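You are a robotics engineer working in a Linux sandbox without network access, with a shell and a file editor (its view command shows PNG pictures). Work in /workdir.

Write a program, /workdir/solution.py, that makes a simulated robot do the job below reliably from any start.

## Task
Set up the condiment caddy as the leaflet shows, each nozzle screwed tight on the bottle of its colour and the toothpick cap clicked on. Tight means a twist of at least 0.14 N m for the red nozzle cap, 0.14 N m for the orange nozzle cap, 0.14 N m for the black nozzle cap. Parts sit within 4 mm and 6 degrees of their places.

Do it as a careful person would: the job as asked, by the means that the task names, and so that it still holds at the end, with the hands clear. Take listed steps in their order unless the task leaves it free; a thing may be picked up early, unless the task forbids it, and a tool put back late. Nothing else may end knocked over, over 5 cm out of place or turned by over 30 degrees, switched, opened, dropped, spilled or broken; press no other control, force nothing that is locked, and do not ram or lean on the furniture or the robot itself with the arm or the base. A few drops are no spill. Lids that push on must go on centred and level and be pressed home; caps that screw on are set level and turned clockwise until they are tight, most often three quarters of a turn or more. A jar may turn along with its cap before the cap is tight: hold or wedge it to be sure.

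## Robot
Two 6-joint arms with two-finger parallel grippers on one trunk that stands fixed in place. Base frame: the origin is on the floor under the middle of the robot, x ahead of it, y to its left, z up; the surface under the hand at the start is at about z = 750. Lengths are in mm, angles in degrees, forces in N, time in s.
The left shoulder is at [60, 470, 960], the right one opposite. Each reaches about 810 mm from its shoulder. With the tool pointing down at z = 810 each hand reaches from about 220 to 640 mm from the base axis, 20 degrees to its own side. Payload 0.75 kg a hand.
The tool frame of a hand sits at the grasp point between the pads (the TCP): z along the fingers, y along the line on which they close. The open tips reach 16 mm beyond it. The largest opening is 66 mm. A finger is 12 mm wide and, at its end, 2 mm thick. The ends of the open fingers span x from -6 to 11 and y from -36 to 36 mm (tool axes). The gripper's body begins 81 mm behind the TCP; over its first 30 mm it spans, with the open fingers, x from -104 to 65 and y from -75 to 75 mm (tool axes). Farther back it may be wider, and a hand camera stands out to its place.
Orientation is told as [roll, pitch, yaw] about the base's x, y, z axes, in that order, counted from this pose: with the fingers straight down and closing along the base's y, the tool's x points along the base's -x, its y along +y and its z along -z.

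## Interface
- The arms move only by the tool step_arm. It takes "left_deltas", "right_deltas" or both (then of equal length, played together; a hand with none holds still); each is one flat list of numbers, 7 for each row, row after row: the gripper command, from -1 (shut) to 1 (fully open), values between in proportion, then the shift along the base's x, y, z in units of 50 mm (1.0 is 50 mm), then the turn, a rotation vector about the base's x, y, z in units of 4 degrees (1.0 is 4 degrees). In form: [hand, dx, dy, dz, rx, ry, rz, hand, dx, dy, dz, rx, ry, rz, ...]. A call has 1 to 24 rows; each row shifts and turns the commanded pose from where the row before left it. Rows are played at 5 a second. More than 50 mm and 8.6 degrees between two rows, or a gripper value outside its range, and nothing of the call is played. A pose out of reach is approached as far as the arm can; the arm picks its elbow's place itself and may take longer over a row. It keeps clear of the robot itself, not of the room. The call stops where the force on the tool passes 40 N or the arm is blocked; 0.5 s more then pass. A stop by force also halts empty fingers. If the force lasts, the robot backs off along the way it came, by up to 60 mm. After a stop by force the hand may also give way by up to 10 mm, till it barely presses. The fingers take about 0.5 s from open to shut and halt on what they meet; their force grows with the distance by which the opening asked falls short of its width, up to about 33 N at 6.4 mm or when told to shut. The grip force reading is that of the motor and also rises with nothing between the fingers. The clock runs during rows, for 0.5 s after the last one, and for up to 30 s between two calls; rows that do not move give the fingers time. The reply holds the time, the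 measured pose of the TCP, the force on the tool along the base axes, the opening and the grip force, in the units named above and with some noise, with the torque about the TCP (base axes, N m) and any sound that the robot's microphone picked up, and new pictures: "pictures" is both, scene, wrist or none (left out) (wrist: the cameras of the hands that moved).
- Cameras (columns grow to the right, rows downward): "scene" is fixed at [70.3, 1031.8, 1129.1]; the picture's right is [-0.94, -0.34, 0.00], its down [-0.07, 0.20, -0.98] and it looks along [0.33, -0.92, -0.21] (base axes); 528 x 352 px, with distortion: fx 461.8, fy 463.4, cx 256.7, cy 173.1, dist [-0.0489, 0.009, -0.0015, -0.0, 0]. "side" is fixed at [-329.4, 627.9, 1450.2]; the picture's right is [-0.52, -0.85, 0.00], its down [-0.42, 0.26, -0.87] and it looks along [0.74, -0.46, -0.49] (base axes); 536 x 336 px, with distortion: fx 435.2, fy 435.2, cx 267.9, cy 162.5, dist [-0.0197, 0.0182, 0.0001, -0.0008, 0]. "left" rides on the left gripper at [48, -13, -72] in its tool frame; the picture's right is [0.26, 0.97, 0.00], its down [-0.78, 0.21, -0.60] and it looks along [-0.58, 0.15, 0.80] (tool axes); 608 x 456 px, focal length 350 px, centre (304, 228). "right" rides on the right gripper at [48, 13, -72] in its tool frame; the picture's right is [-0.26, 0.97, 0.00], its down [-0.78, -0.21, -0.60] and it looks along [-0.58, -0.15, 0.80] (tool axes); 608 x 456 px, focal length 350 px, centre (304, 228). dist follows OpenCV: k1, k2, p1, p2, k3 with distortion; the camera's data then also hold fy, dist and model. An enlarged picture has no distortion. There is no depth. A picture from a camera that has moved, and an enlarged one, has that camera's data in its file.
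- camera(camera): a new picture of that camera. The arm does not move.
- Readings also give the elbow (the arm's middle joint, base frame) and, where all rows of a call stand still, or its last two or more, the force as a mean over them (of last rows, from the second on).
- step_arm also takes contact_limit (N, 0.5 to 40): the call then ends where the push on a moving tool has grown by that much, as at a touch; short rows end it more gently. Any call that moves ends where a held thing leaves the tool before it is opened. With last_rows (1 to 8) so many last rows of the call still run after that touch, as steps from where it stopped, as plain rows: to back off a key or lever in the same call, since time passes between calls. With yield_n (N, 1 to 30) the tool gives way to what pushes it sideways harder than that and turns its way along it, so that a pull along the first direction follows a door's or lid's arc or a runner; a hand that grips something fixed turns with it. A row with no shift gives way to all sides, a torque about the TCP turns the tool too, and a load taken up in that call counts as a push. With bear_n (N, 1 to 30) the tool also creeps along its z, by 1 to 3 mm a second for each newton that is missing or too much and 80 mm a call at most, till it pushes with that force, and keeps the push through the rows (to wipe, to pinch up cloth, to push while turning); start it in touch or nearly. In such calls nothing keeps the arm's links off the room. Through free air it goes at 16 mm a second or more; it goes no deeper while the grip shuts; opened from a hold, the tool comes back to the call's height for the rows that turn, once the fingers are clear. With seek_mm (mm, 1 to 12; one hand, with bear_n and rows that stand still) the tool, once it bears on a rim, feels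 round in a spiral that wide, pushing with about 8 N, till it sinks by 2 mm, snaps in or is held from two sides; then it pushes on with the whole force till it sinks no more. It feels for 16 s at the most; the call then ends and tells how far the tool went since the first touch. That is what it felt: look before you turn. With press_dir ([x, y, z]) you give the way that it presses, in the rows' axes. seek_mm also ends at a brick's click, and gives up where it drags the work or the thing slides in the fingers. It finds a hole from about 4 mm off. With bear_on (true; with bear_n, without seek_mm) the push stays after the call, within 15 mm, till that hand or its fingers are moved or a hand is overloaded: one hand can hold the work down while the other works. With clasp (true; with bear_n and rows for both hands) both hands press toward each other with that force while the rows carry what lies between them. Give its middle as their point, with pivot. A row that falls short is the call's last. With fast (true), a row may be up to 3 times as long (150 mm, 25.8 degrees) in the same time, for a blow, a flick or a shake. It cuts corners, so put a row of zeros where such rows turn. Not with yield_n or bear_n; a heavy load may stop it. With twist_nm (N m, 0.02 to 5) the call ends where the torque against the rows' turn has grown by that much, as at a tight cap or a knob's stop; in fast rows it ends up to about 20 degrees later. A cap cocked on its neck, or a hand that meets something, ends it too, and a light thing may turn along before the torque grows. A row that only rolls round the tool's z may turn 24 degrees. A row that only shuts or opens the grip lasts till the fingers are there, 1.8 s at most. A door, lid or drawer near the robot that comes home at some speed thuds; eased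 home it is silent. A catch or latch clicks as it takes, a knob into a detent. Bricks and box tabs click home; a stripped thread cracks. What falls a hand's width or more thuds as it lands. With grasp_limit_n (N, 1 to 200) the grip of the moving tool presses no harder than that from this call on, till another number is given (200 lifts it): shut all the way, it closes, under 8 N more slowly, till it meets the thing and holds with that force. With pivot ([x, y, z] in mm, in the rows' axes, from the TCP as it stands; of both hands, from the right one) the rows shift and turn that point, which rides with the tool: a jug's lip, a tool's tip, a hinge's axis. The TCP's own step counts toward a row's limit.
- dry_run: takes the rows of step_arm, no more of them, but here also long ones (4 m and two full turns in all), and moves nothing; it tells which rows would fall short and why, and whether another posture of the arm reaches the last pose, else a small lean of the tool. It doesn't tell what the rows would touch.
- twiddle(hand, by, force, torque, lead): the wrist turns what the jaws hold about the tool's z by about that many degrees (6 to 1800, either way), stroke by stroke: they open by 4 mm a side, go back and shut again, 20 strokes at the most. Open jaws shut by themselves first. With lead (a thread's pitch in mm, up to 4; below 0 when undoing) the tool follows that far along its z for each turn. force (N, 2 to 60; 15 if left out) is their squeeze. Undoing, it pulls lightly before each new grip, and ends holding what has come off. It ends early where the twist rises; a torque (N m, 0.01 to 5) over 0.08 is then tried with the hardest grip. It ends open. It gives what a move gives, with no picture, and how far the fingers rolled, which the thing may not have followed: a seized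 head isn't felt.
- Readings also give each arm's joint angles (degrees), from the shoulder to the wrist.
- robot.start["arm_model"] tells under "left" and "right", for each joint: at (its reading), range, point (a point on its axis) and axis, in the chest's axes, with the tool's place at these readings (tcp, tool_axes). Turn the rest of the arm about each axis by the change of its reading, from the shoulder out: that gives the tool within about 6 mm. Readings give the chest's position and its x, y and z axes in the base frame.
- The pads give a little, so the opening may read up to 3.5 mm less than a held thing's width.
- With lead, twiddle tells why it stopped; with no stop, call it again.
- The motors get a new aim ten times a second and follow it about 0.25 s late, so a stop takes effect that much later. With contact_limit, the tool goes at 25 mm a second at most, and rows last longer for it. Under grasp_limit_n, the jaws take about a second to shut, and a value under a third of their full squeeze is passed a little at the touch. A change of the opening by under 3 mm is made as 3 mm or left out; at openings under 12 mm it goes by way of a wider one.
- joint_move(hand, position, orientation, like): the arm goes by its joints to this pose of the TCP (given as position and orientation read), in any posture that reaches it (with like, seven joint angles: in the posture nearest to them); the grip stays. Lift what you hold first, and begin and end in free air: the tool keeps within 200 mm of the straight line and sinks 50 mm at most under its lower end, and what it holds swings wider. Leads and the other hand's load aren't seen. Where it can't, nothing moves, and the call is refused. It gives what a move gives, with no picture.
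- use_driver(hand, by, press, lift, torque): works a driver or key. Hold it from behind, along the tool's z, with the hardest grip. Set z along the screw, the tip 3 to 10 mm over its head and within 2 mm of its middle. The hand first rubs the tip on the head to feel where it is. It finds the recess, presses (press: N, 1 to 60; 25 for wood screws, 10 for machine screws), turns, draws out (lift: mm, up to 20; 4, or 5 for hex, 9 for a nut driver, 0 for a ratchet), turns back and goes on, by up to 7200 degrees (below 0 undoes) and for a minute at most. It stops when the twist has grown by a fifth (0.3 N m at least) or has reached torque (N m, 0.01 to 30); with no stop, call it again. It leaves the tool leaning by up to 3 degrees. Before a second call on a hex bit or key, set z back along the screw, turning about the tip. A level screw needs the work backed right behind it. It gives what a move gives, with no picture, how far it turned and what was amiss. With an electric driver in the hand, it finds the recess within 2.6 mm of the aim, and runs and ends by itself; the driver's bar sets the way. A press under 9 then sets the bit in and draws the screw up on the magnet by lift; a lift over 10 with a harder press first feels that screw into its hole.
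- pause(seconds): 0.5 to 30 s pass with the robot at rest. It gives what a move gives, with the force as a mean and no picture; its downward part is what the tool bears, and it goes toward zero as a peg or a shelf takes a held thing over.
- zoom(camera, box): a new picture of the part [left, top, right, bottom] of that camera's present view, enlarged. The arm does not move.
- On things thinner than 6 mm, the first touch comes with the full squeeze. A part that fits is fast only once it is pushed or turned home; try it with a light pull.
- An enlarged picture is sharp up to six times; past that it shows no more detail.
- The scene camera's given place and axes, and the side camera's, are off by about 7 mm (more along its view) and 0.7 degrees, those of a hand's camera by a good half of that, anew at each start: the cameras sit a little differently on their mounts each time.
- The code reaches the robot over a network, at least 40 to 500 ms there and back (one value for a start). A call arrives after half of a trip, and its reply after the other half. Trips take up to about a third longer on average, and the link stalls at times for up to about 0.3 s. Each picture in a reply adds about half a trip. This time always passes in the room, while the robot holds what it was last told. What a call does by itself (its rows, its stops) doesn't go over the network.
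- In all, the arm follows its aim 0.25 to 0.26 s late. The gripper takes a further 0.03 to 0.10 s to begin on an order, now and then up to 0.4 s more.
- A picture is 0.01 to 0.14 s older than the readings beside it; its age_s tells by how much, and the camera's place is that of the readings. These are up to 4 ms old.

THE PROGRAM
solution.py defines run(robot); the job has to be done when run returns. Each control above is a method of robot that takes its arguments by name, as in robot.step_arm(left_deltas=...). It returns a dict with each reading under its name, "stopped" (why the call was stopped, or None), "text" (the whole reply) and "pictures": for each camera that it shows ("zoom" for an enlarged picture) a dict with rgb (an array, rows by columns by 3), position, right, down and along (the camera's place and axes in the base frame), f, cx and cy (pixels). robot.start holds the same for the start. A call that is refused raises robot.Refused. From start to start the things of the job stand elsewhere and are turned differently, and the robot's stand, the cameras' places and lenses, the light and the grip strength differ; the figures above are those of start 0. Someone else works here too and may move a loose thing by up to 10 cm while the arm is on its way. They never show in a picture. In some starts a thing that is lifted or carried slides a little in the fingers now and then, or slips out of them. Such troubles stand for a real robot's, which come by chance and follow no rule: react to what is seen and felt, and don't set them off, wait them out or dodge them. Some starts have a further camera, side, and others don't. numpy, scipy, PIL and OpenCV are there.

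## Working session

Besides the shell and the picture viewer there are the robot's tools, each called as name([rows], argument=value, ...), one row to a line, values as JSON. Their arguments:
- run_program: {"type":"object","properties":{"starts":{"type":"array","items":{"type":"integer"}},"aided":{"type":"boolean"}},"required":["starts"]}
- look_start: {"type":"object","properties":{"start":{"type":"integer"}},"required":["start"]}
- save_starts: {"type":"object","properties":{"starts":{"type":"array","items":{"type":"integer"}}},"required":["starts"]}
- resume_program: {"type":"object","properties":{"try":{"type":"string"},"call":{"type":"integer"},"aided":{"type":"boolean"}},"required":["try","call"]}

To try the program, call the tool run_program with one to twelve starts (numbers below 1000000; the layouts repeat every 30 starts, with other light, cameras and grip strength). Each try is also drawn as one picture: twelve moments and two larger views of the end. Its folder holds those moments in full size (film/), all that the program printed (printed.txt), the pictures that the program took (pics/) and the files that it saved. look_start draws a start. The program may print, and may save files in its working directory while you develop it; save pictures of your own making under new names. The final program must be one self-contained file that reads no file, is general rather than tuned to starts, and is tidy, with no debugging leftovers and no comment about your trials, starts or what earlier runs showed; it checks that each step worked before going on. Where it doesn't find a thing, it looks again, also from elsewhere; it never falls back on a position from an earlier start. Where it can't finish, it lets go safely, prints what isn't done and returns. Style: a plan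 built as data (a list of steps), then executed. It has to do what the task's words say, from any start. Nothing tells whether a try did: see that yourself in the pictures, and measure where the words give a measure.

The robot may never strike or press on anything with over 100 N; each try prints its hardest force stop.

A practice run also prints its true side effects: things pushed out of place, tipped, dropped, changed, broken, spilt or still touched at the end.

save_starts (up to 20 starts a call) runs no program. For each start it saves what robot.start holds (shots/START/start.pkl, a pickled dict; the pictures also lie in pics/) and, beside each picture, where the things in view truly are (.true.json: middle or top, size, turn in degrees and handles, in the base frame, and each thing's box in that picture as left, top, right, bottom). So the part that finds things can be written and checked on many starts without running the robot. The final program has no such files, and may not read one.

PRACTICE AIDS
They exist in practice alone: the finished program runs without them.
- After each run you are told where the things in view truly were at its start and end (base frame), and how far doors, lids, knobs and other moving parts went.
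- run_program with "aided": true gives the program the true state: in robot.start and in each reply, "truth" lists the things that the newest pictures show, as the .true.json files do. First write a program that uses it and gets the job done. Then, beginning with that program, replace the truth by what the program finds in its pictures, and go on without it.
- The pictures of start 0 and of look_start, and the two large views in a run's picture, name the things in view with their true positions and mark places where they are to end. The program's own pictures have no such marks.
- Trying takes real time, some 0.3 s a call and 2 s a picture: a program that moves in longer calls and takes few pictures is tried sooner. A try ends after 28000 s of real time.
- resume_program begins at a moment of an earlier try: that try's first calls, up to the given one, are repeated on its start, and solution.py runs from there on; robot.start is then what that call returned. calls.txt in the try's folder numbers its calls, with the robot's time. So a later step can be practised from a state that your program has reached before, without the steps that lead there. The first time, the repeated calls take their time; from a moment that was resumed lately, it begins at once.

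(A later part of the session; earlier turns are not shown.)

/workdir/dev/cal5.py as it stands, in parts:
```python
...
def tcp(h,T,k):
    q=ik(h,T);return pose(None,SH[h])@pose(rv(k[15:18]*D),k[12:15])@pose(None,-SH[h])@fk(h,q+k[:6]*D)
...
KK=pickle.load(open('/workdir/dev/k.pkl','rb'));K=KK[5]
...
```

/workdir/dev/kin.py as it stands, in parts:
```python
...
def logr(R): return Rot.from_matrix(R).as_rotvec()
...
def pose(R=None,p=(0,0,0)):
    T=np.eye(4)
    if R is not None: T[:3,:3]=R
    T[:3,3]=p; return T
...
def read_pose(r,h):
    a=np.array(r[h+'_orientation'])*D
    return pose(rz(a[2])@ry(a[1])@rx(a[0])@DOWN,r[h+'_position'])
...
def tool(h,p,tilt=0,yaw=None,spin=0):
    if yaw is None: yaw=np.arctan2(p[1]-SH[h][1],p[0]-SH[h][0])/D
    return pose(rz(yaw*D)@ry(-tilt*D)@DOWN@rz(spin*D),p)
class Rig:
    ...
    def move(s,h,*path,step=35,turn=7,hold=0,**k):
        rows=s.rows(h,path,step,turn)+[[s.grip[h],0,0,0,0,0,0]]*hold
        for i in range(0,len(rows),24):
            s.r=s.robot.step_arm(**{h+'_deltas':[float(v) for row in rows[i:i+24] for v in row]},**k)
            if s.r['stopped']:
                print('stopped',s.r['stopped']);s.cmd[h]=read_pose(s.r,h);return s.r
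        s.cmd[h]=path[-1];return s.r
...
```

```bash
cd /workdir; cat dev/errm.py; cat dev/cadfit.py; cat dev/cal5.py; cat dev/load.py; cat dev/mont.py
```

```text
import pickle,sys;from kin import *
from scipy.optimize import least_squares
np.set_printoptions(suppress=True,linewidth=200)
def grav(h,q):
    T,P,A=fk(h,q,True)
    ms=[(0.8,(P[1]+P[2])/2,1),(0.35,P[2]+(P[3]-P[2])*.35,2),(0.4,P[2]+(P[3]-P[2])*.8,3),(0.95,P[3]+T[:3,2]*85-T[:3,0]*8,5)]
    return np.array([sum(np.cross(c-P[j],[0,0,-9.81*m/1000])@A[j] for m,c,k in ms if k>=j) for j in range(6)])
def cam0(h):
    s=1 if h=='right' else -1
    a=np.array([-.5765,-.1527*s,.8027]);r=np.array([-.2563*s,.9666,0]);r-=a*(a@r)/(a@a);a/=np.linalg.norm(a);r/=np.linalg.norm(r)
    return pose(np.array([r,np.cross(a,r),a]).T,[48.5,12.7*s,-72.2])
if __name__=='__main__':
 for run in sys.argv[1:]:
  L=pickle.load(open(f'cal_{run}.pkl','rb'))
  for e in L:
    h=e['cam'];e['T']=read_pose(e['r'],h);e['q']=ik(h,e['T']);e['g']=grav(h,e['q']);e['dq']=ik(h,e['cmd'][h])-e['q']
  for name,use in[('off',''),('off+grav','g'),('+play','gp'),('+play+cmd','gpc'),('+play+base','gpb')]:
   for src in('pic','read'):
    def model(e,x):
        h=e['cam'];k=x[3:39] if h=='left' else x[39:]
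        dq=k[:6]*D
        if 'g' in use:dq=dq+k[12:18]*D*e['g']
        if 'p' in use:dq=dq+k[18:24]*D*np.tanh(e['g']/.05)
        if 'c' in use:dq=dq+k[24:30]*e['dq']
        T=fk(h,e['q']+dq)
        if 'b' in use:T=pose(None,SH[h])@pose(rv(k[33:36]*D),k[30:33])@pose(None,-SH[h])@T
        C=inv(e['T'])@e['Tread'] if src=='pic' else cam0(h)
        return T@C@pose(rv(k[9:12]*D),k[6:9])
    def res(x,raw=False):
        o=[]
        for e in L:
            To=e['To']@pose(rz(x[2]*D),[x[0],x[1],0]);E=inv(e['Tco'])@inv(model(e,x))@To
            v=np.r_[E[:3,3],logr(E[:3,:3])*100]
            if raw:
                Tt=To@inv(e['Tco'])@inv(cam0(e['cam']));Tm=model(e,x)@inv(cam0(e['cam']))
                o.append(np.r_[Tt[:3,3]-Tm[:3,3],logr(Tt[:3,:3]@Tm[:3,:3].T)/D])
            else:o.append(v/[.4,.4,.4,.2,.2,.2])
        if raw:return np.array(o)
        pr=np.r_[[3]*6,[3]*3,[.4]*3,[1]*6,[.5]*6,[1]*6,[3]*3,[1]*3]
        return np.r_[np.ravel(o),x[:3]/[.3,.3,.3],x[3:39]/pr,x[39:]/pr]
    x=least_squares(res,np.zeros(75)).x;r=res(x,True)
    print(run,name,src,np.round(r.std(0),2),np.round(x[:3],2))
    if name in('+play','+play+cmd') and src=='pic':
        for k in(x[3:39],x[39:]):print('    off',k[:6].round(2),'mount',k[6:12].round(2),'\n    comp',k[12:18].round(2),'play',k[18:24].round(2),'cmd',k[24:30].round(2))
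import pickle;from mont import *;from kin import *
POCK=[(-92,44,56.3),(-16,44,46.4),(78,44,78.8,26.8),(0,0,200,13.3),(-99,-44,48.4,48.4),(-33,-44,48.4,48.4),(33,-44,48.4,48.4),(99,-44,34.4)]
def outline(k,step=3):
    if len(k)==3:
        a=np.arange(0,2*np.pi,step/(k[2]/2));n=np.c_[np.cos(a),np.sin(a)];return n*k[2]/2+k[:2],n
    P=[];N=[]
    for ax in(0,1):
        for s in(1,-1):
            l=k[3-ax]/2-1.5;t=np.linspace(-l,l,max(2,int(2*l/step)));p=np.zeros((len(t),2));p[:,ax]=s*k[2+ax]/2;p[:,1-ax]=t
            n=np.zeros_like(p);n[:,ax]=s;P.append(p+k[:2]);N.append(n)
    return np.vstack(P),np.vstack(N)
_o=[outline(k) for k in POCK];_b=outline((0,0,270,160))
CP=np.vstack([o[0] for o in _o]+[_b[0]]);CN=np.vstack([o[1] for o in _o]+[-_b[1]]);CI=np.concatenate([np.full(len(o[0]),i) for i,o in enumerate(_o+[_b])])
CP=np.c_[CP,np.full(len(CP),34.)];CN=np.c_[CN,np.zeros(len(CN))]
def campose(p): return pose(np.array([p['right'],p['down'],p['along']]).T,p['position'])
def proj(p,Tco,P):
    X=P@Tco[:3,:3].T+Tco[:3,3];return X[:,:2]/X[:,2:]*p['f']+[p['cx']-.5,p['cy']-.5]
def samp(im,Q): return cv2.remap(im,Q[...,0].astype(np.float32),Q[...,1].astype(np.float32),cv2.INTER_LINEAR,borderMode=cv2.BORDER_CONSTANT,borderValue=(np.nan,)*3)
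def fmask(e):
    m=np.zeros((456,608),np.uint8)
    for P in([(-40,120),(190,100),(190,170),(20,470),(-40,470)],[(415,160),(650,280),(650,470),(425,470),(388,205)]):
        P=np.array(P)
        if e['cam']=='right':P=P*[-1,1]+[608,0]
        cv2.fillPoly(m,[P],1)
    return cv2.dilate(m,np.ones((21,21)))>0
def fit(e,To,T0=None,mask=True):
    p=e['pic'];rgb=p['rgb'].astype(np.float32);g=np.log(rgb[...,0]+rgb[...,1]+20)
    if mask: g[fmask(e)]=np.nan
    Tco=inv(campose(p))@To if T0 is None else T0
    if T0 is None:
        gb=np.nan_to_num(g,nan=0);best=-1
        gb=cv2.GaussianBlur(g,(0,0),1.5)
        for dz in(-20,0,20):
          for a in(-6,-3,0,3,6):
            T=Tco@pose(rz(a*D),[0,0,dz]);A=proj(p,T,CP[::3]+CN[::3]*4);B=proj(p,T,CP[::3]-CN[::3]*4)
            S=np.stack(np.meshgrid(np.arange(-60,61,2),np.arange(-60,61,2)),-1).reshape(-1,1,2)
            sc=np.nansum(np.clip(samp(gb,A+S)-samp(gb,B+S),-.5,.5),1);k=sc.argmax()
            if sc[k]>best:best=sc[k];Tb=pose(rv([-S[k,0,1]/p['f'],S[k,0,0]/p['f'],0]))@T
        Tco=Tb
    lin=(rgb[...,0]+rgb[...,1])/2
    if mask: lin[fmask(e)]=np.nan
    gs=cv2.GaussianBlur(lin,(0,0),.7)
    for R,sig in[(10,4),(8,3),(6,2),(5,1.5),(4,1),(3,.6),(2,.4),(2,.3)]:
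        U=proj(p,Tco,CP);t=proj(p,Tco,CP+np.cross(CN,[0,0,1])*.1)-U;n=np.c_[-t[:,1],t[:,0]];n/=np.linalg.norm(n,axis=1)[:,None]
        n*=np.sign(((proj(p,Tco,CP+CN*.1)-U)*n).sum(1))[:,None]
        s=np.arange(-R-1,R+1.01,.5);v=samp(gs,U[:,None]+s[None,:,None]*n[:,None]);gr=v[:,2:]-v[:,:-2];s=s[1:-1]
        ok=np.isfinite(gr).all(1);gr=np.nan_to_num(gr);k=gr[:,1:-1].argmax(1)+1;i=np.arange(len(k))
        a,b,c=gr[i,k-1],gr[i,k],gr[i,k+1];d=s[k]+.25*(a-c)/np.minimum(a-2*b+c,-1e-6);ok&=(b>5)&(b>=a)&(b>=c)
        tgt=(U*n).sum(1)+d
        for it in range(4):
            r=tgt-(proj(p,Tco,CP)*n).sum(1)
            J=np.stack([((proj(p,Tco@pose(rv(x[3:]/100),x[:3]),CP)-proj(p,Tco,CP))*n).sum(1)/.01 for x in np.eye(6)*.01],1)
            w=ok/(1+(r/sig)**2)**2;H=J.T@(J*w[:,None]);x=np.linalg.solve(H+np.eye(6)*1e-3,J.T@(w*r));Tco=Tco@pose(rv(x[3:]/100),x[:3])
    return Tco,ok,r,H
def truepose(o):
    return pose(rz(o['yaw']*D),[*o['centre'][:2],750])
if __name__=='__main__':
  import sys
  for run in sys.argv[1:]:
    L=pickle.load(open(f'../runs/{run}/log.pkl','rb'));out=[];ims=[];res=[]
    for e in L:
        if e['tag']!='caddy':continue
        To=truepose([o for o in e['truth'] if 'caddy' in o['name']][0])
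        Tco,ok,r,H=fit(e,To);good=ok&(abs(r)<1)
        Tc=To@inv(Tco);E=inv(campose(e['pic']))@Tc
        print(e['cam'][0],ok.sum(),good.sum(),'%.2f'%r[good].std(),np.round(Tc[:3,3]-e['pic']['position'],1),np.round(logr(Tc[:3,:3]@campose(e['pic'])[:3,:3].T)/D,2))
        if good.sum()>.8*ok.sum():
            out.append(dict(cam=e['cam'],r=e['r'],cmd=e['cmd'],Tread=campose(e['pic']),Tco=Tco,H=H,To=To));res.append(np.where(good,r*Tco[2,3]/350,np.nan))
    pickle.dump(out,open(f'cal_{run}.pkl','wb'))
    m=np.nanmean(res,0)
    for i in range(9):
        k=(CI==i)&np.isfinite(m);A=np.c_[CN[k,:2],CN[k,:2]**2];print(i,np.round(np.linalg.lstsq(A,m[k],rcond=None)[0]*[1,1,2,2],2))
import pickle,sys,os;from kin import *
from errm import cam0
from scipy.optimize import least_squares
def tcp(h,T,k):
    q=ik(h,T);return pose(None,SH[h])@pose(rv(k[15:18]*D),k[12:15])@pose(None,-SH[h])@fk(h,q+k[:6]*D)
def cam(h,T,k): return tcp(h,T,k)@cam0(h)@pose(rv(k[9:12]*D),k[6:9])
def solve(run):
    L=pickle.load(open(f'/workdir/dev/cal_{run}.pkl','rb'))
    def res(x):
        o=[]
        for e in L:
            h=e['cam'];To=e['To']@pose(rz(x[2]*D),[x[0],x[1],0]);E=inv(e['Tco'])@inv(cam(h,read_pose(e['r'],h),x[3:21] if h=='left' else x[21:]))@To
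            o.append(np.r_[E[:3,3],logr(E[:3,:3])*100]/[.3,.3,.3,.1,.1,.1])
        pr=np.r_[[3]*6,[3]*3,[.4]*3,[3]*3,[1]*3]
        return np.r_[np.ravel(o),x[:3]/.3,x[3:21]/pr,x[21:]/pr]
    x=least_squares(res,np.zeros(39)).x;return {'left':x[3:21],'right':x[21:]}
if not os.path.exists('/workdir/dev/k.pkl'): pickle.dump({5:solve('006_start5'),27:solve('006_start27')},open('/workdir/dev/k.pkl','wb'))
KK=pickle.load(open('/workdir/dev/k.pkl','rb'));K=KK[5]
def piccam(h,p,K=K):
    return cam(h,pose(np.array([p['right'],p['down'],p['along']]).T,p['position'])@inv(cam0(h)),K[h])
def ortho(p,Tc,T,ax,lim,s=3,grid=20):
    u=np.arange(lim[0],lim[1],1/s);v=np.arange(lim[3],lim[2],-1/s);U,V=np.meshgrid(u,v);P=np.zeros(U.shape+(3,));P[...,ax[0]]=U;P[...,ax[1]]=V
    M=inv(Tc)@T;X=P@M[:3,:3].T+M[:3,3];Q=X[...,:2]/X[...,2:]*p['f']+[p['cx']-.5,p['cy']-.5]
    o=cv2.remap(np.ascontiguousarray(p['rgb']),Q[...,0].astype('f4'),Q[...,1].astype('f4'),cv2.INTER_CUBIC);o=(255*(o/255)**.7).astype('u1');b=o.copy()
    for g in range(-1000,1001,grid):
        x=int(round((g-lim[0])*s));y=int(round((lim[3]-g)*s))
        cv2.line(o,(x,0),(x,9999),(0,255,255),1);cv2.line(o,(0,y),(9999,y),(0,255,255),1)
    o=cv2.addWeighted(o,.3,b,.7,0)
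    for g in range(-1000,1001,grid):
        x=int(round((g-lim[0])*s));y=int(round((lim[3]-g)*s))
        cv2.putText(o,str(g),(x+1,o.shape[0]-3),0,.35,(255,0,255),1);cv2.putText(o,str(g),(1,y-2),0,.35,(255,0,255),1)
    return o
import glob,json,cv2,numpy as np
def pics(run):
    out=[]
    for f in sorted(glob.glob(f'/workdir/runs/{run}/pics/*.png')):
        j=json.load(open(f[:-4]+'.json'));j={k:np.array(v) if isinstance(v,list) else v for k,v in j.items()};j['rgb']=cv2.imread(f)[:,:,::-1];j['name']=f.split('/')[-1][:-4];out.append(j)
    return out
import cv2,numpy as np
def mont(ims,out='/workdir/dev/t.png',cols=3,scale=1,labels=None):
    h=max(i.shape[0] for i in ims);w=max(i.shape[1] for i in ims);L=[]
    for k,i in enumerate(ims):
        if i.ndim==2:i=np.dstack([i]*3)
        c=np.zeros((h,w,3),np.uint8);c[:i.shape[0],:i.shape[1]]=i[:,:,::-1]
        if scale!=1:c=cv2.resize(c,None,fx=scale,fy=scale,interpolation=cv2.INTER_AREA if scale<1 else cv2.INTER_CUBIC)
        cv2.putText(c,str(labels[k] if labels is not None else k),(4,18),0,.6,(0,255,255),2);L.append(c)
    while len(L)%cols:L.append(np.zeros_like(L[0]))
    cv2.imwrite(out,np.vstack([np.hstack(L[i:i+cols]) for i in range(0,len(L),cols)]))
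```

```bash
cd /workdir; cat solution.py; ls runs; ls start0/pics; head -c 1500 dev/lay.txt; python3 - <<'E'
import pickle
s=pickle.load(open('shots/0/start.pkl','rb'))
print(s.keys())
print(s['pictures'].keys())
print({k:v for k,v in s['pictures']['scene'].items() if k!='rgb'})
print(s['arm_model']['left'])
E
```

```text
import sys,pickle;sys.path.insert(0,'/workdir/dev')
from cal5 import *
def run(robot):
    g=Rig(robot);tr={o['name']:o for o in robot.start['truth']}
    K=KK[5] if tr['condiment caddy']['centre'][0]==409 else KK[27]
    def go(h,T,**k):
        q=ik(h,T);q0=ik(h,g.cmd[h]);g.move(h,*[fk(h,q0+(q-q0)*t) for t in np.linspace(0,1,6)[1:]],**k)
    def rd(h,T):
        R=T.copy()
        for i in range(4): R=R@inv(tcp(h,R,K[h]))@T
        return R
    out=[]
    go('right',tool('right',[300,-400,1000]))
    for h,p in[('left',[400,200,950]),('left',[480,80,920])]:
        go(h,tool(h,p),hold=3);q0=ik(h,g.cmd[h])
        for a in np.r_[np.arange(0,1.3,.15),np.arange(1.05,-1.3,-.15),np.arange(-1.05,.4,.15)]:
            q=q0+a*D*np.array([1,1,-1,1.5,1.5,2]);g.move(h,fk(h,q));out.append((q-q0,ik(h,read_pose(g.r,h))-q0,g.r['left_wrist_force'],g.r['left_wrist_torque'],q0))
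    pickle.dump(out,open('fr.pkl','wb'))
    if K is KK[5]:
        h='left';c=pose(rz(-90*D),[409,-42,750]);p=(c@[0,-44,34+3,1])[:3]
        T=tool(h,p,10,0);g.grip[h]=-.05
        go(h,rd(h,pose(None,[0,0,60])@T),hold=2);g.pic(h)
        g.move(h,rd(h,T),step=10,hold=2);g.pic(h)
        g.grip[h]=-1;r=g.move(h,g.cmd[h],hold=4);print(r['left_opening'],r['left_grasp_force'],r['left_wrist_force'])
        for d in([20,10,0],[40,20,0],[65,30,0]):
            r=g.move(h,rd(h,pose(None,d)@T),step=8);print(r['left_opening'],r['left_wrist_force'],r['left_wrist_torque'],g.pic(h)['truth'][0])
        g.grip[h]=-.05;g.move(h,g.cmd[h],hold=3);g.move(h,pose(None,[0,0,80])@g.cmd[h])
003_start1
004_start0
005_start0
006_start27
006_start5
007_start5
008_start5
009_start5
000_left.json
000_left.png
000_right.json
000_right.png
000_scene.json
000_scene.png
000_side.json
000_side.png
== 0 [391.6, 616.7, 1029.6] [376.8, -397.7, 1076.8] ['scene', 'right', 'left', 'side'] [0.2, -0.0, 960.0] [ 1. -0.  0.] [  70.3 1031.8 1129.1] (352, 528, 3) (456, 608, 3) 350.2
   condiment caddy      [494.0, -158.0, 767.0] [270.0, 160.0, 34.0] -91.0 0 [750.0, 784.0] 
   handle board         [678.0, 144.0, 813.0] [198.0, 12.0, 110.0] -74.0 0 [758.0, 868.0] 
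   table number         [629.0, 131.0, 793.0] [56.0, 4.0, 70.0] -74.0 0 [758.0, 828.0] 
   chilli sauce bottle  [446.0, 116.0, 810.0] [46.0, 46.0, 120.0] 122.0 0 [750.0, 870.0] 
   tomato sauce bottle  [521.0, 311.0, 810.0] [46.0, 46.0, 120.0] 25.0 0 [750.0, 870.0] 
   soy sauce bottle     [368.0, 102.0, 810.0] [46.0, 46.0, 120.0] -12.0 0 [750.0, 870.0] 
   relish pot           [287.0, -357.0, 776.0] [54.0, 54.0, 52.0] -63.0 0 [750.0, 802.0] 
   pot lid              [327.0, -227.0, 763.0] [55.0, 55.0, 26.0] 86.0 0 [750.0, 776.0] 
   chopstick cup        [507.0, -337.0, 795.0] [44.0, 44.0, 90.0] 16.0 0 [750.0, 840.0] 
   chopstick bundle     [312.0, -74.0, 763.0] [31.0, 27.0, 200.0] -173.0 90 [750.0, 777.0] 
   toothpick jar        [440.0, -491.0, 781.0] [32.0, 32.0, 62.0] 49.0 0 [750.0, 812.0] 
   tissue box           [396.0, -423.0, 781.0] [76.0, 24.0, 62.0] 19.0 0 [750.0, 812.0] 
   red nozzle cap       [346.0, 182.0, 762.0] [34.0, 34.0, 44.0] 97.0 116 [737.0, 787.0] 
   orange nozzle cap    [369.0, 243.0, 762.0] [34.0, 34.0, 44.0] 152.0 116 [737.0, 787.0] 
   black nozzle cap     [670.0, -49.0, 762.0] [34.0, 34.0, 44.0]dict_keys(['stopped', 'text', 'time', 'left_position', 'left_orientation', 'left_wrist_force', 'left_wrist_torque', 'left_opening', 'left_grasp_force', 'left_joint angles', 'left_elbow', 'right_position', 'right_orientation', 'right_wrist_force', 'right_wrist_torque', 'right_opening', 'right_grasp_force', 'right_joint angles', 'right_elbow', 'chest position', 'chest axes', 'pictures', 'arm_model'])
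dict_keys(['scene', 'right', 'left', 'side'])
{'position': array([  70.3, 1031.8, 1129.1]), 'right': array([-0.9416, -0.3367,  0.    ]), 'down': array([-0.071 ,  0.1984, -0.9775]), 'along': array([ 0.3291, -0.9205, -0.2107]), 'f': 461.8, 'cx': 256.7, 'cy': 173.1, 'fy': 463.4, 'dist': array([-0.0489,  0.009 , -0.0015, -0.    ,  0.    ]), 'model': 'radial', 'age_s': 0.034}
{'at': [-23.89, 1.93, 0.0, 93.51, 0.03, 86.24, -23.77], 'range': [[-175.0, 175.0], [-104.0, 70.0], [0.0, 0.0], [2.0, 178.0], [-175.0, 175.0], [-105.0, 126.0], [-175.0, 175.0]], 'point': [[60.0, 470.0, -48.0], [60.0, 470.0, 0.0], [60.0, 470.0, 0.0], [123.6, 498.2, 297.8], [305.7, 578.8, 278.9], [396.7, 619.1, 269.4], [393.9, 617.8, 164.7]], 'axis': [[0.0, 0.0, -1.0], [-0.405, 0.9143, 0.0], [0.0, 0.0, 0.0], [-0.405, 0.9143, 0.0], [-0.9102, -0.4031, 0.0947], [-0.405, 0.9143, -0.0004], [0.0265, 0.0122, 0.9996]], 'slides': [False, False, False, False, False, False, False], 'tcp': [391.5, 616.7, 69.7], 'tool_axes': [[-0.9997, -0.0027, 0.0258], [-0.0031, 0.9999, -0.0122], [-0.0257, -0.0122, -0.9996]]}
```

View /workdir/start0/pics/000_scene.png

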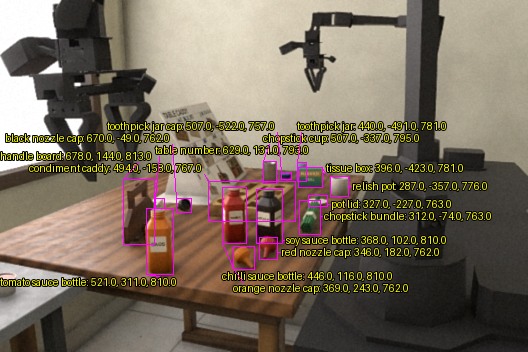

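View /workdir/start0/pics/000_side.png

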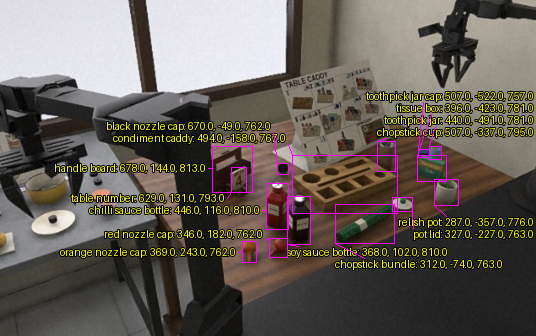

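View /workdir/dev/lay0.png

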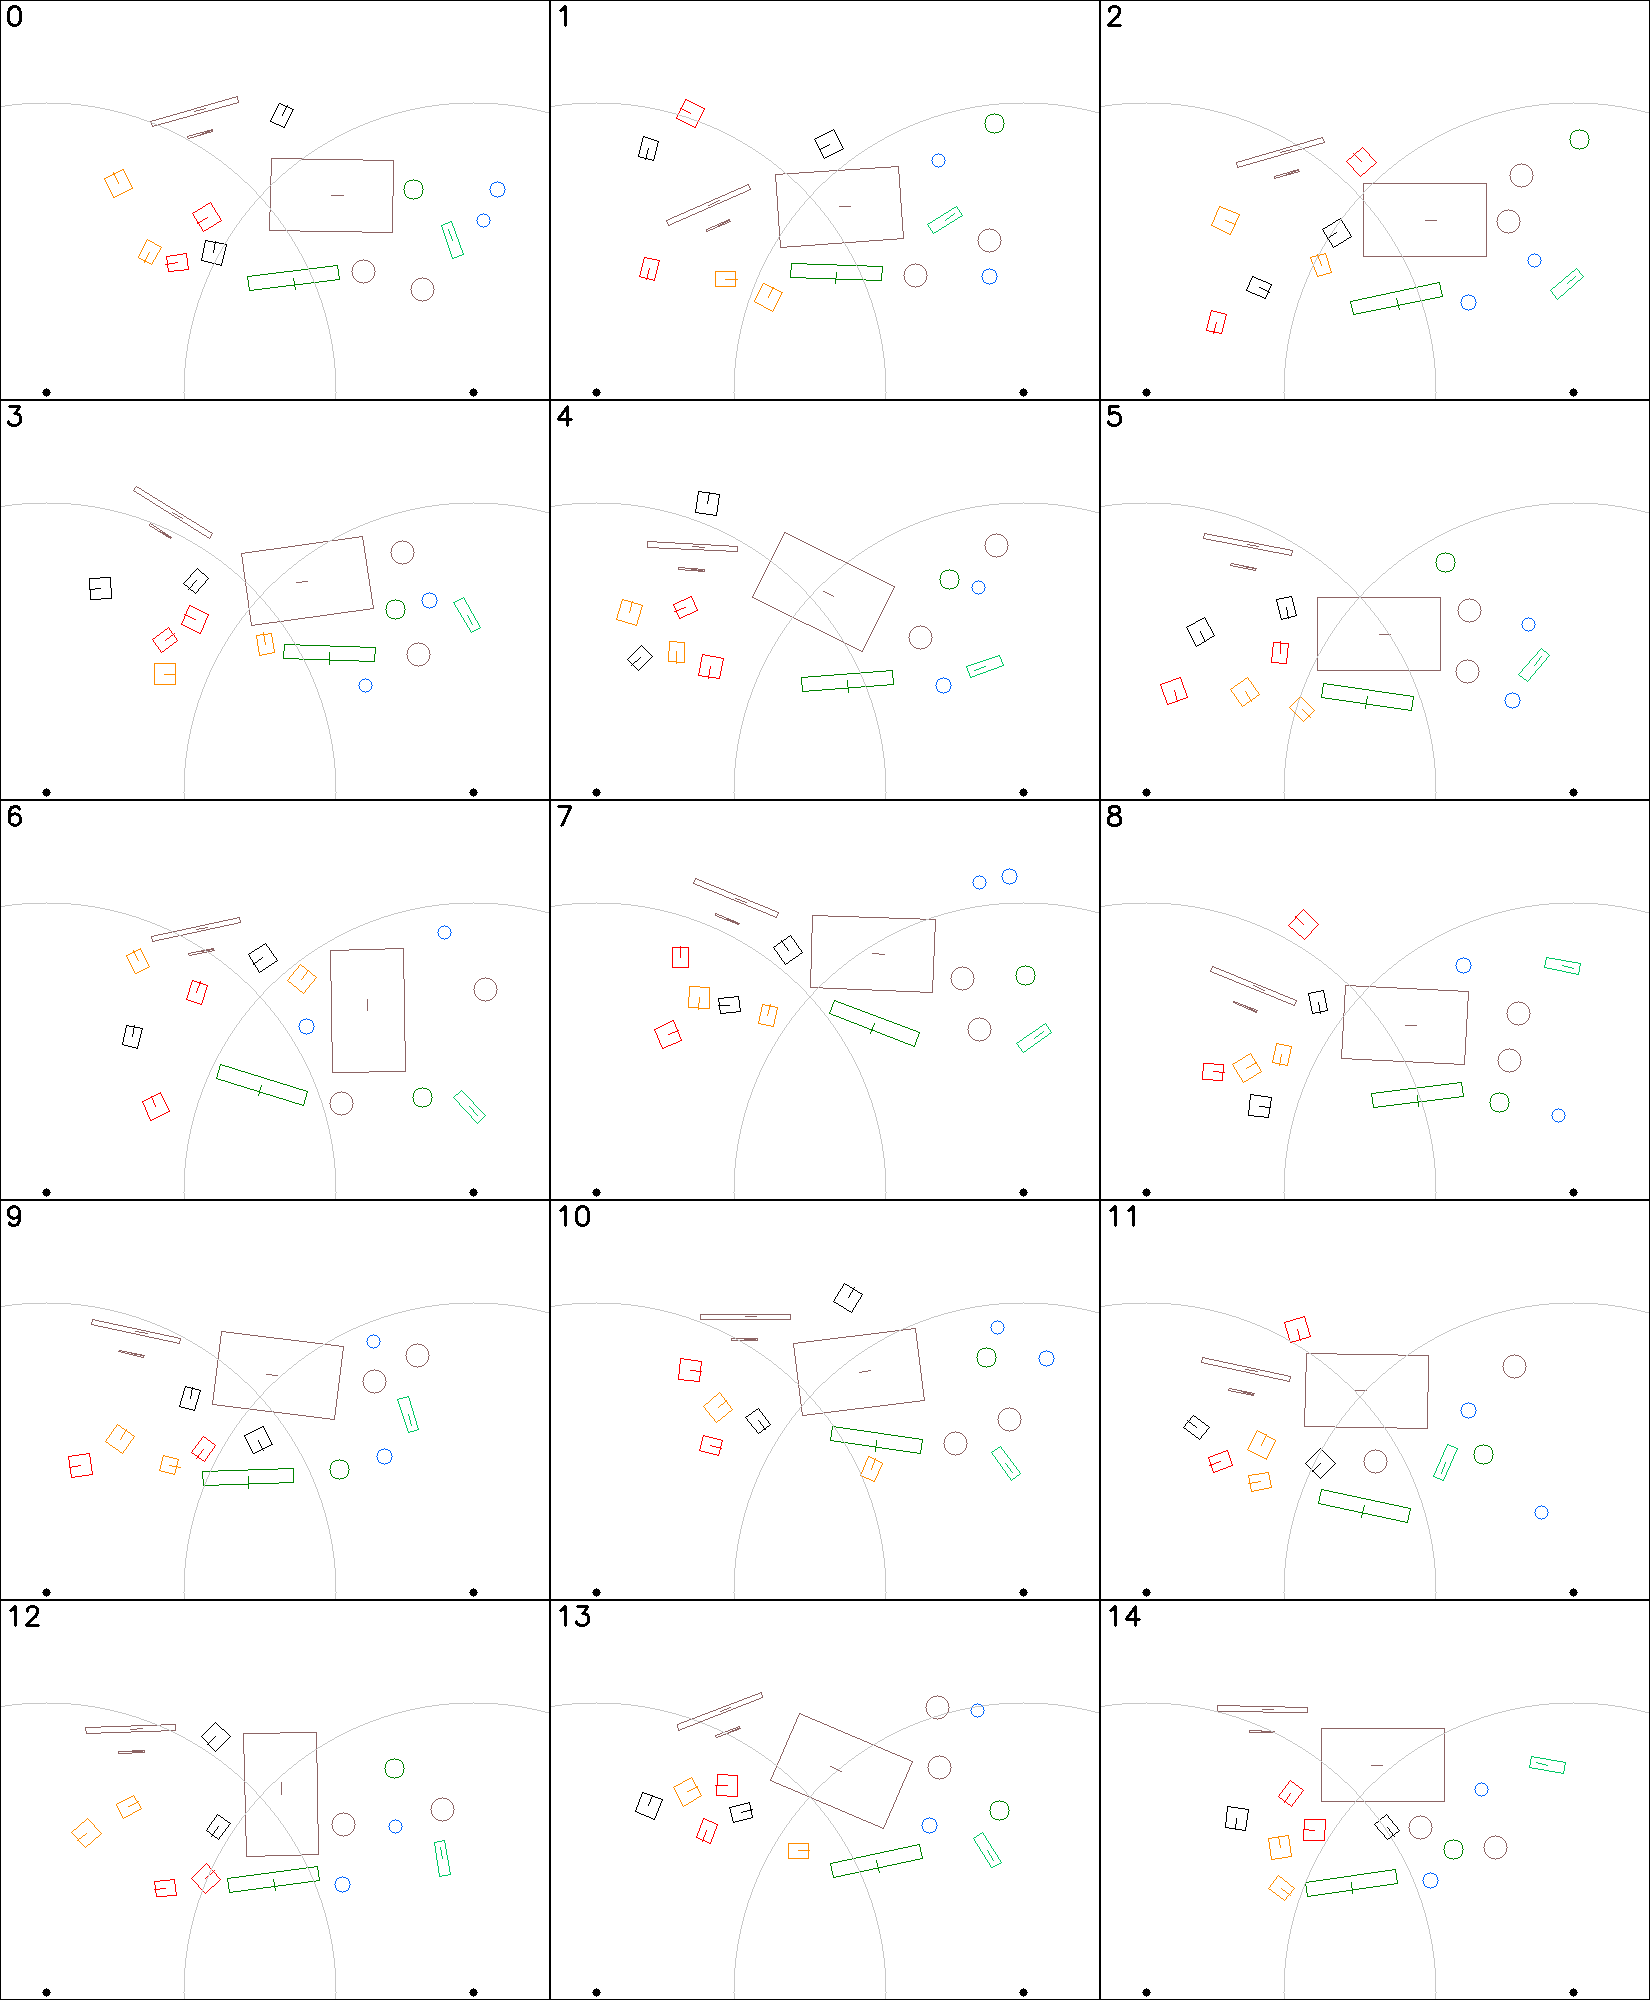

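```bash
cd /workdir/dev; python3 - <<'E'
import pickle;from kin import *
np.set_printoptions(suppress=True,linewidth=200,precision=2)
o=pickle.load(open('../runs/009_start5/fr.pkl','rb'))
for c,q,F,M,q0 in o[:37]:
    T,P,A=fk('left',q0+q,True)
    tau=np.array([A[j]@(np.cross(T[:3,3]-P[j],F)/1000+np.array(M)) for j in range(6)])
    print('%5.2f'%(c[0]/D),q/D,tau)
E
cat ../runs/009_start5/calls.txt | head -8 | cut -c1-250
```

```text
 0.00 [ 0.4   1.19 -0.81 -0.82  0.73  0.46] [-0.08 -0.44 -3.98 -0.01 -2.53 -0.  ]
 0.15 [ 0.56  1.   -0.47 -0.82  0.68  0.71] [-0.14  0.58 -1.53  0.01 -1.58  0.01]
 0.30 [ 0.6   1.02 -0.54 -0.59  0.83  1.3 ] [ 0.57  0.85 -0.72  0.15 -1.14 -0.03]
 0.45 [ 0.71  0.96 -0.45 -0.38  0.79  1.35] [-0.41  0.16 -2.67 -0.28 -2.13 -0.04]
 0.60 [ 0.92  0.94 -0.43 -0.38  0.8   1.46] [-0.09  0.32 -1.41 -0.17 -1.38 -0.04]
 0.75 [ 1.03  0.93 -0.46 -0.13  1.54  2.1 ] [-0.05  1.2   0.77 -0.14 -0.2  -0.03]
 0.90 [ 1.25  0.93 -0.5   0.19  1.57  2.25] [-0.17  1.3   2.65 -0.23  1.07 -0.06]
 1.05 [ 1.41  0.9  -0.74  0.32  2.02  2.88] [-0.07  1.25  2.91 -0.11  1.51 -0.01]
 1.20 [ 1.64  0.91 -0.94  0.54  2.31  3.06] [-0.4   0.83  3.31 -0.32  1.8  -0.03]
 1.05 [ 1.65  0.94 -1.03  0.54  2.36  3.07] [ 0.07  0.95  3.58 -0.07  1.94  0.01]
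 0.90 [ 1.68  0.92 -1.03  0.5   1.99  2.61] [ 0.31 -0.31 -0.88  0.26 -0.28  0.06]
 0.75 [ 1.21  0.95 -1.11  0.48  1.95  2.15] [ 0.1  -0.08 -0.86  0.21 -0.4   0.07]
 0.60 [ 1.19  0.96 -1.08  0.05  1.72  1.82] [-0.14 -0.33 -1.73  0.08 -0.85  0.06]
 0.45 [ 0.97  0.93 -1.03 -0.06  1.6   1.53] [ 0.24 -0.7  -2.52  0.21 -1.28  0.02]
 0.30 [ 0.96  0.95 -1.01 -0.48  1.47  1.43] [ 0.24 -0.58 -2.94  0.18 -1.67  0.02]
 0.15 [ 0.63  0.92 -0.55 -0.49  0.93  1.1 ] [ 0.18 -0.22 -4.06  0.1  -2.66 -0.  ]
 0.00 [ 0.56  0.66 -0.19 -0.82  0.64  0.61] [-0.04  0.   -3.72  0.08 -2.51  0.02]
-0.15 [ 0.32  0.65 -0.22 -0.82  0.67  0.38] [-0.08  0.21 -3.04  0.07 -2.25  0.05]
-0.30 [ 0.28  0.57 -0.03 -1.14  0.36  0.03] [-0.1  -0.48 -4.18  0.07 -2.61  0.07]
-0.45 [ 0.19  0.52 -0.07 -1.56  0.34 -0.06] [ 0.12 -0.45 -4.05  0.12 -2.52  0.02]
-0.60 [ 0.05  0.1   0.56 -1.77 -0.59 -0.62] [-0.05  0.06 -3.65  0.07 -2.47  0.07]
-0.75 [-0.16  0.06  0.65 -1.77 -0.74 -0.92] [ 0.15  0.72 -2.27  0.16 -1.95  0.04]
-0.90 [-0.18 -0.03  0.65 -2.18 -0.86 -0.93] [ 0.23 -0.15 -3.91  0.19 -2.55  0.04]
-1.05 [-0.26 -0.1   0.86 -2.38 -1.23 -1.33] [-0.19 -0.24 -3.98 -0.06 -2.56  0.04]
-1.20 [-0.58 -0.22  0.9  -2.48 -1.26 -1.62] [ 0.24  0.2  -3.48  0.16 -2.48  0.05]
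-1.05 [-0.59 -0.25  0.89 -2.48 -1.22 -1.63] [ 0.09  0.3  -3.34  0.09 -2.56 -0.01]
-0.90 [-0.51 -0.3   0.94 -2.49 -1.19 -0.96] [-0.48  1.09 -0.64 -0.13 -1.2   0.04]
-0.75 [-0.46 -0.3   0.87 -2.18 -0.92 -1.  ] [ 0.01  0.94 -0.65 -0.1  -1.16 -0.01]
-0.60 [-0.33 -0.32  0.88 -1.97 -0.7  -0.94] [-0.39  1.19  0.89 -0.27 -0.18 -0.03]
-0.45 [-0.18 -0.31  0.85 -1.66 -0.46 -0.38] [-0.1   1.67  1.97 -0.1   0.38 -0.02]
-0.30 [-0.12 -0.33  0.84 -1.46 -0.43 -0.27] [-0.12  1.34  1.85 -0.13  0.5  -0.04]
-0.15 [ 0.12 -0.31  0.47 -1.25  0.33 -0.11] [ 0.17  1.27  2.94 -0.01  1.28 -0.03]
 0.00 [ 0.16 -0.36  0.51 -1.04  0.26  0.38] [ 0.1   0.85  2.16 -0.01  1.11 -0.04]
 0.15 [ 0.36 -0.37  0.31 -0.82  0.57  0.62] [-0.17  0.81  3.48 -0.18  1.93 -0.05]
 0.30 [ 0.44 -0.33  0.26 -0.72  0.58  1.17] [-0.08  0.19  2.   -0.12  1.3  -0.03]
 0.00 [ 0.2  -0.51  1.04 -0.6  -0.03  0.17] [-0.36  1.49  3.59 -0.04  3.5  -0.02]
 0.15 [ 0.2  -0.51  1.4  -0.6  -0.39  0.08] [ 0.27 -2.51 -2.96  0.16 -1.95 -0.02]
1 2.6 s step_arm
2 5.9 s step_arm
3 6.8 s step_arm
4 7.7 s step_arm
5 8.5 s step_arm
6 9.4 s step_arm
7 10.2 s step_arm
8 11.1 s step_arm
```

```bash
cd /workdir; cat > dev/rig2.py <<'E'
import sys,pickle
from cal5 import *
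np.set_printoptions(suppress=True,linewidth=200,precision=2)
def jac(h,q,p=None):
    T,P,A=fk(h,q,True);p=T[:3,3] if p is None else p
    return np.array([np.r_[np.cross(A[j],p-P[j]),A[j]] for j in range(6)]).T
def err(A,B): return np.r_[A[:3,3]-B[:3,3],logr(A[:3,:3]@B[:3,:3].T)/D]
def shift(d,T): return pose(None,d)@T
DEAD=np.array([.25,.7,.6,.3,.3,.3])*D
class G(Rig):
    def __init__(s,robot,K=None):
        Rig.__init__(s,robot);s.tr={o['name']:o for o in robot.start['truth']}
        s.K=K or (KK[5] if s.tr['condiment caddy']['centre'][0]==409 else KK[27]);s.bias={h:np.zeros(6) for h in SH}
    def rd(s,h,T):
        k=s.K[h];return ik(h,pose(None,SH[h])@inv(pose(rv(k[15:18]*D),k[12:15]))@pose(None,-SH[h])@T)-k[:6]*D
    def q(s,h): return ik(h,read_pose(s.r,h))
    def T(s,h): return tcp(h,read_pose(s.r,h),s.K[h])
    def go(s,h,T,**k):
        q=s.rd(h,T)+s.bias[h];q0=ik(h,s.cmd[h]);n=2+int(abs(q-q0).max()/D/20)
        return s.move(h,*[fk(h,q0+(q-q0)*t) for t in np.linspace(0,1,n)[1:]],**k)
    def line(s,h,T,**k): return s.move(h,fk(h,s.rd(h,T)+s.bias[h]),**k)
    def settle(s,h,T,n=3,tol=.7,up=8,pt=(0,0,0),pr=False,fac=1):
        q=s.rd(h,T);d=np.linalg.lstsq(jac(h,q),[0,0,up,0,0,0],rcond=1e-4)[0];d=d+np.where(d>=0,1,-1)*(2*DEAD+.3*D)*fac
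        for i in range(n):
            c=q+s.bias[h]
            s.move(h,fk(h,c+d),fk(h,c+d),fk(h,c+d*.4),fk(h,c),hold=1)
            e=err(s.T(h)@pose(None,pt),T@pose(None,pt))
            if pr:print('  ',e,(s.q(h)-q)/D)
            if np.linalg.norm(e[:2])<tol and abs(e[2])<2*tol: break
            s.bias[h]=s.bias[h]+(q-s.q(h))*(1 if i<1 else .7)
        return e
    def hand(s,h,w,hold=3,**k):
        s.grip[h]=max(-1,min(1,w/33-1));return s.move(h,s.cmd[h],hold=hold,**k)
    def truth(s,*names):
        tr={o['name']:o for o in s.r['truth']}
        return [(tr[n]['centre'],tr[n]['yaw'],tr[n]['tilt']) if n in tr else None for n in names]
    def F(s,h): return np.r_[s.r[h+'_wrist_force'],s.r[h+'_wrist_torque']]
E
cat > solution.py <<'E'
import sys;sys.path.insert(0,'/workdir/dev')
from rig2 import *
def run(robot):
    g=G(robot);h='left' if g.K is KK[5] else 'right';s=1 if h=='left' else -1
    print({k:v for k,v in g.r.items() if k.startswith(h)})
    for p,t in[([400,200*s,950],0),([480,70*s,930],0),([500,-40*s,940],40),([350,350*s,930],20)]:
        T=tool(h,p,t);g.go(h,T);print(p,t)
        g.settle(h,T,n=7,tol=0,pt=(0,0,60),pr=True)
    print(g.r['text'])
E
```

```text
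(no output)
```

run_program(starts=[5,27], aided=true)

```text
start 5: the program ran to its end; ended at 59 s after 32 calls; force stops 0; side effects: none; picture: runs/010_start5/film.png
truly, at the start (base frame, mm): condiment caddy middle [409.0, -42.0, 767.0], turned -90.0 degrees; handle board middle [606.0, 247.0, 813.0], turned -101.0 degrees; table number middle [557.0, 256.0, 793.0], turned -101.0 degrees; chilli sauce bottle middle [284.0, 409.0, 810.0], turned -161.0 degrees; tomato sauce bottle middle [282.0, 253.0, 810.0], turned -144.0 degrees; soy sauce bottle middle [414.0, 351.0, 810.0], turned -151.0 degrees; relish pot middle [326.0, -236.0, 776.0], turned -75.0 degrees; pot lid middle [461.0, -241.0, 763.0], turned 25.0 degrees; chopstick cup middle [566.0, -188.0, 795.0], turned -22.0 degrees; chopstick bundle middle [271.0, -16.0, 763.0], turned 172.0 degrees; toothpick jar middle [430.0, -370.0, 781.0], turned 12.0 degrees; tissue box middle [341.0, -383.0, 781.0], turned -40.0 degrees; red nozzle cap middle [367.0, 176.0, 762.0], turned -5.0 degrees; orange nozzle cap middle [244.0, 127.0, 762.0], turned -136.0 degrees; black nozzle cap middle [467.0, 162.0, 762.0], turned -167.0 degrees; toothpick jar cap middle [263.0, -336.0, 757.0], turned 98.0 degrees
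truly, at the end (base frame, mm): condiment caddy middle [409.0, -42.0, 767.0], turned -90.0 degrees; handle board middle [606.0, 247.0, 813.0], turned -101.0 degrees; table number middle [557.0, 256.0, 793.0], turned -101.0 degrees; chilli sauce bottle middle [284.0, 409.0, 810.0], turned -161.0 degrees; tomato sauce bottle middle [282.0, 253.0, 810.0], turned -144.0 degrees; soy sauce bottle middle [414.0, 351.0, 810.0], turned -151.0 degrees; relish pot middle [326.0, -236.0, 776.0], turned -75.0 degrees; pot lid middle [461.0, -241.0, 763.0], turned 25.0 degrees; chopstick cup middle [566.0, -188.0, 795.0], turned -22.0 degrees; chopstick bundle middle [271.0, -16.0, 763.0], turned 172.0 degrees; toothpick jar middle [430.0, -370.0, 781.0], turned 12.0 degrees; tissue box middle [341.0, -383.0, 781.0], turned -40.0 degrees; red nozzle cap middle [367.0, 176.0, 762.0], turned -5.0 degrees; orange nozzle cap middle [244.0, 127.0, 762.0], turned -136.0 degrees; black nozzle cap middle [467.0, 162.0, 762.0], turned -167.0 degrees; toothpick jar cap middle [263.0, -336.0, 757.0], turned 98.0 degrees
.47 -0.53 -0.02  0.48 -0.35]
[480, 70, 930] 0
   [ -4.86   0.82 -25.39   1.78   1.27   0.48] [-0.43  1.35  2.3   0.38 -1.49 -0.88]
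   [ 1.79  2.46 -0.29  0.13  0.11 -0.09] [ 0.29  0.36 -0.66  0.02  0.47  0.39]
   [ 1.77 -0.43 -0.08 -0.33 -0.13  0.14] [ 0.16  0.11 -0.19 -0.16 -0.23 -0.01]
   [-0.55 -0.02 -0.78  0.16 -0.01  0.04] [-0.1  -0.09  0.33  0.13 -0.14 -0.11]
   [-1.06 -1.92  0.32  0.1  -0.1  -0.2 ] [-0.27  0.74 -1.52  0.14  0.78 -0.04]
   [-0.24  0.27  0.47 -0.22  0.17  0.04] [ 0.12 -0.42  0.74 -0.28 -0.35  0.03]
   [ 0.49  0.37  0.73 -0.06  0.03  0.01] [ 0.09  0.19 -0.51 -0.07  0.3   0.06]
[500, -40, 940] 40
   [-3.03 -5.4  23.93 -1.37 -1.15 -1.18] [-0.25 -1.72 -0.45 -0.94  0.38  1.41]
   [ 1.44  1.43 -0.66 -0.11 -0.09  0.07] [ 0.19 -0.13  0.45 -0.12 -0.47  0.18]
   [-1.17  0.1  -0.98  0.18  0.06  0.12] [-0.15 -0.04  0.17  0.35  0.05 -0.43]
   [ 0.91 -0.04  1.23 -0.2   0.14 -0.06] [ 0.18  0.07 -0.33 -0.52  0.2   0.42]
   [ 0.69  1.29 -3.88  0.03  0.04 -0.03] [ 0.16  0.06  0.61 -0.18 -0.62  0.27]
   [-0.08 -3.23  4.23 -0.19 -0.15 -0.18] [-0.17  0.28 -1.19 -0.02  0.67  0.02]
   [-0.94 -1.38 -0.61  0.15 -0.07 -0.02] [-0.22  0.2  -0.28  0.36  0.16 -0.33]
[350, 350, 930] 20
   [ 3.99  5.27  6.87 -0.13 -0.58  0.21] [ 1.32 -0.8  -0.57 -0.47  0.77  1.44]
   [-3.86 -0.05 -0.03  0.15  0.24  0.21] [-0.49 -0.49  0.37  0.42  0.41 -0.96]
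   [ 0.07 -0.16 -0.34  0.05  0.03 -0.18] [ 0.01  0.09 -0.03 -0.05 -0.02  0.23]
   [-1.34 -0.61  0.93  0.04 -0.27 -0.14] [-0.36 -0.45  0.3   0.33 -0.08 -0.41]
   [ 0.37 -0.66  0.24  0.06  0.04  0.02] [-0.15  0.13 -0.19  0.14  0.13 -0.25]
   [ 0.57 -0.41 -0.25  0.05  0.03 -0.08] [-0.04  0.19 -0.14  0.03  0.    0.03]
   [ 0.74 -1.17 -0.31 -0.15  0.01  0.05] [-0.06  0.22 -0.12 -0.15 -0.15 -0.04]
time: 58.4
left_position: [350.9, 347.2, 929.9]
left_orientation: [1.4, -21.4, -22.5]
left_wrist_force: [0.9, 0.1, 5.5]
left_wrist_torque: [0.04, 0.3, 0.11]
left_opening: 65.9
left_grasp_force: 0.0
left_joint angles: [24.2, -14.4, 0.0, 134.3, -3.3, 38.8, 4.1]
left_elbow: [45.1, 477.0, 1265.1]
right_position: [325.2, -136.9, 1043.1]
right_orientation: [-0.7, 0.4, 0.3]
right_wrist_force: [0.1, 1.1, -1.0]
right_wrist_torque: [0.03, 0.03, 0.03]
right_opening: 65.9
right_grasp_force: 0.1
right_joint angles: [51.5, 13.7, 0.0, 75.3, -0.1, 91.9, 51.2]
right_elbow: [140.1, -368.9, 1237.0]
left joints allow a turn about the tool's z of: [180.0, -170.0]
chest position: [-0.0, -0.0, 960.1]
chest axes: [[1.0, 0.0, 0.0], [0.0, 1.0, 0.0], [0.0, 0.0, 1.0]]

start 27: the program crashed; ended at 16 s after 8 calls; force stops 0; side effects: none; picture: runs/010_start27/film.png
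truly, at the start (base frame, mm): condiment caddy middle [429.0, -59.0, 767.0], turned 94.0 degrees; handle board middle [548.0, 289.0, 813.0], turned -63.0 degrees; table number middle [504.0, 266.0, 793.0], turned -63.0 degrees; chilli sauce bottle middle [366.0, 139.0, 810.0], turned -122.0 degrees; tomato sauce bottle middle [452.0, 132.0, 810.0], turned -22.0 degrees; soy sauce bottle middle [370.0, 252.0, 810.0], turned 176.0 degrees; relish pot middle [508.0, -296.0, 776.0], turned -84.0 degrees; pot lid middle [381.0, -266.0, 763.0], turned -12.0 degrees; chopstick cup middle [529.0, -395.0, 795.0], turned 126.0 degrees; chopstick bundle middle [266.0, -91.0, 763.0], turned -173.0 degrees; toothpick jar middle [372.0, -385.0, 781.0], turned 4.0 degrees; tissue box middle [294.0, -335.0, 781.0], turned -57.0 degrees; red nozzle cap middle [354.0, 337.0, 762.0], turned -94.0 degrees; orange nozzle cap middle [255.0, 283.0, 762.0], turned 28.0 degrees; black nozzle cap middle [568.0, 161.0, 762.0], turned -5.0 degrees; toothpick jar cap middle [241.0, 70.0, 757.0], turned 52.0 degrees
truly, at the end (base frame, mm): condiment caddy middle [429.0, -59.0, 767.0], turned 94.0 degrees; handle board middle [548.0, 289.0, 813.0], turned -63.0 degrees; table number middle [504.0, 266.0, 793.0], turned -63.0 degrees; chilli sauce bottle middle [366.0, 139.0, 810.0], turned -122.0 degrees; tomato sauce bottle middle [452.0, 132.0, 810.0], turned -22.0 degrees; soy sauce bottle middle [370.0, 252.0, 810.0], turned 176.0 degrees; relish pot middle [508.0, -296.0, 776.0], turned -84.0 degrees; pot lid middle [381.0, -266.0, 763.0], turned -12.0 degrees; chopstick cup middle [529.0, -395.0, 795.0], turned 126.0 degrees; chopstick bundle middle [266.0, -91.0, 763.0], turned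 -173.0 degrees; toothpick jar middle [372.0, -385.0, 781.0], turned 4.0 degrees; tissue box middle [294.0, -335.0, 781.0], turned -57.0 degrees; red nozzle cap middle [354.0, 337.0, 762.0], turned -94.0 degrees; orange nozzle cap middle [255.0, 283.0, 762.0], turned 28.0 degrees; black nozzle cap middle [568.0, 161.0, 762.0], turned -5.0 degrees; toothpick jar cap middle [241.0, 70.0, 757.0], turned 52.0 degrees
{'right_position': [314.6, -160.1, 1091.4], 'right_orientation': [-0.7, 0.5, 0.1], 'right_wrist_force': [0.1, -0.1, -1.2], 'right_wrist_torque': [-0.04, 0.01, -0.01], 'right_opening': 66.1, 'right_grasp_force': 0.1, 'right_joint angles': [50.6, 9.4, 0.0, 72.1, 0.0, 99.4, 50.4], 'right_elbow': [128.1, -387.0, 1245.8]}
[400, -200, 950] 0
   [-0.2  -0.65  4.8   0.95  0.12 -0.33] [-0.54 -0.75  0.19  0.86  0.08 -0.43]
   [ 0.47 -0.59 -0.67 -0.2  -0.02  0.27] [ 0.    0.12 -0.05 -0.18  0.03 -0.22]
   [ 0.91  1.05 -2.29  0.02  0.02  0.08] [ 0.02  0.37 -0.11  0.03 -0.26 -0.07]
   [ 0.65 -1.57  3.34 -0.07 -0.19 -0.24] [-0.11 -0.34 -0.15 -0.18  0.39  0.17]
   [-1.77 -0.66  0.8   0.05  0.3   0.16] [-0.06 -0.2   0.14  0.23  0.26 -0.28]
   [-0.56  0.99 -2.49 -0.03  0.09 -0.32] [ 0.13  0.23  0.14  0.04 -0.28  0.44]
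   [-1.17 -0.48  0.52 -0.18  0.11  0.17] [ 0.09 -0.08  0.02 -0.08  0.26 -0.06]
Traceback (most recent call last):
  File "solution.py", line 7, in run
    T=tool(h,p,t);g.go(h,T);print(p,t)
                  ~~~~^^^^^
  File "/workdir/dev/rig2.py", line 19, in go
    q=s.rd(h,T)+s.bias[h];q0=ik(h,s.cmd[h]);n=2+int(abs(q-q0).max()/D/20)
      ~~~~^^^^^
  File "/workdir/dev/rig2.py", line 15, in rd
    k=s.K[h];return ik(h,pose(None,SH[h])@inv(pose(rv(k[15:18]*D),k[12:15]))@pose(None,-SH[h])@T)-k[:6]*D
                    ~~~~~~~~~~~~~~~~~~~~~~~~~~~~~~~~~~~~~~~~~~~~~~~~~~~~~~~~~~~~~~~~~~~~~~~~~~~~~^~~~~~~~
TypeError: unsupported operand type(s) for -: 'NoneType' and 'float'
```

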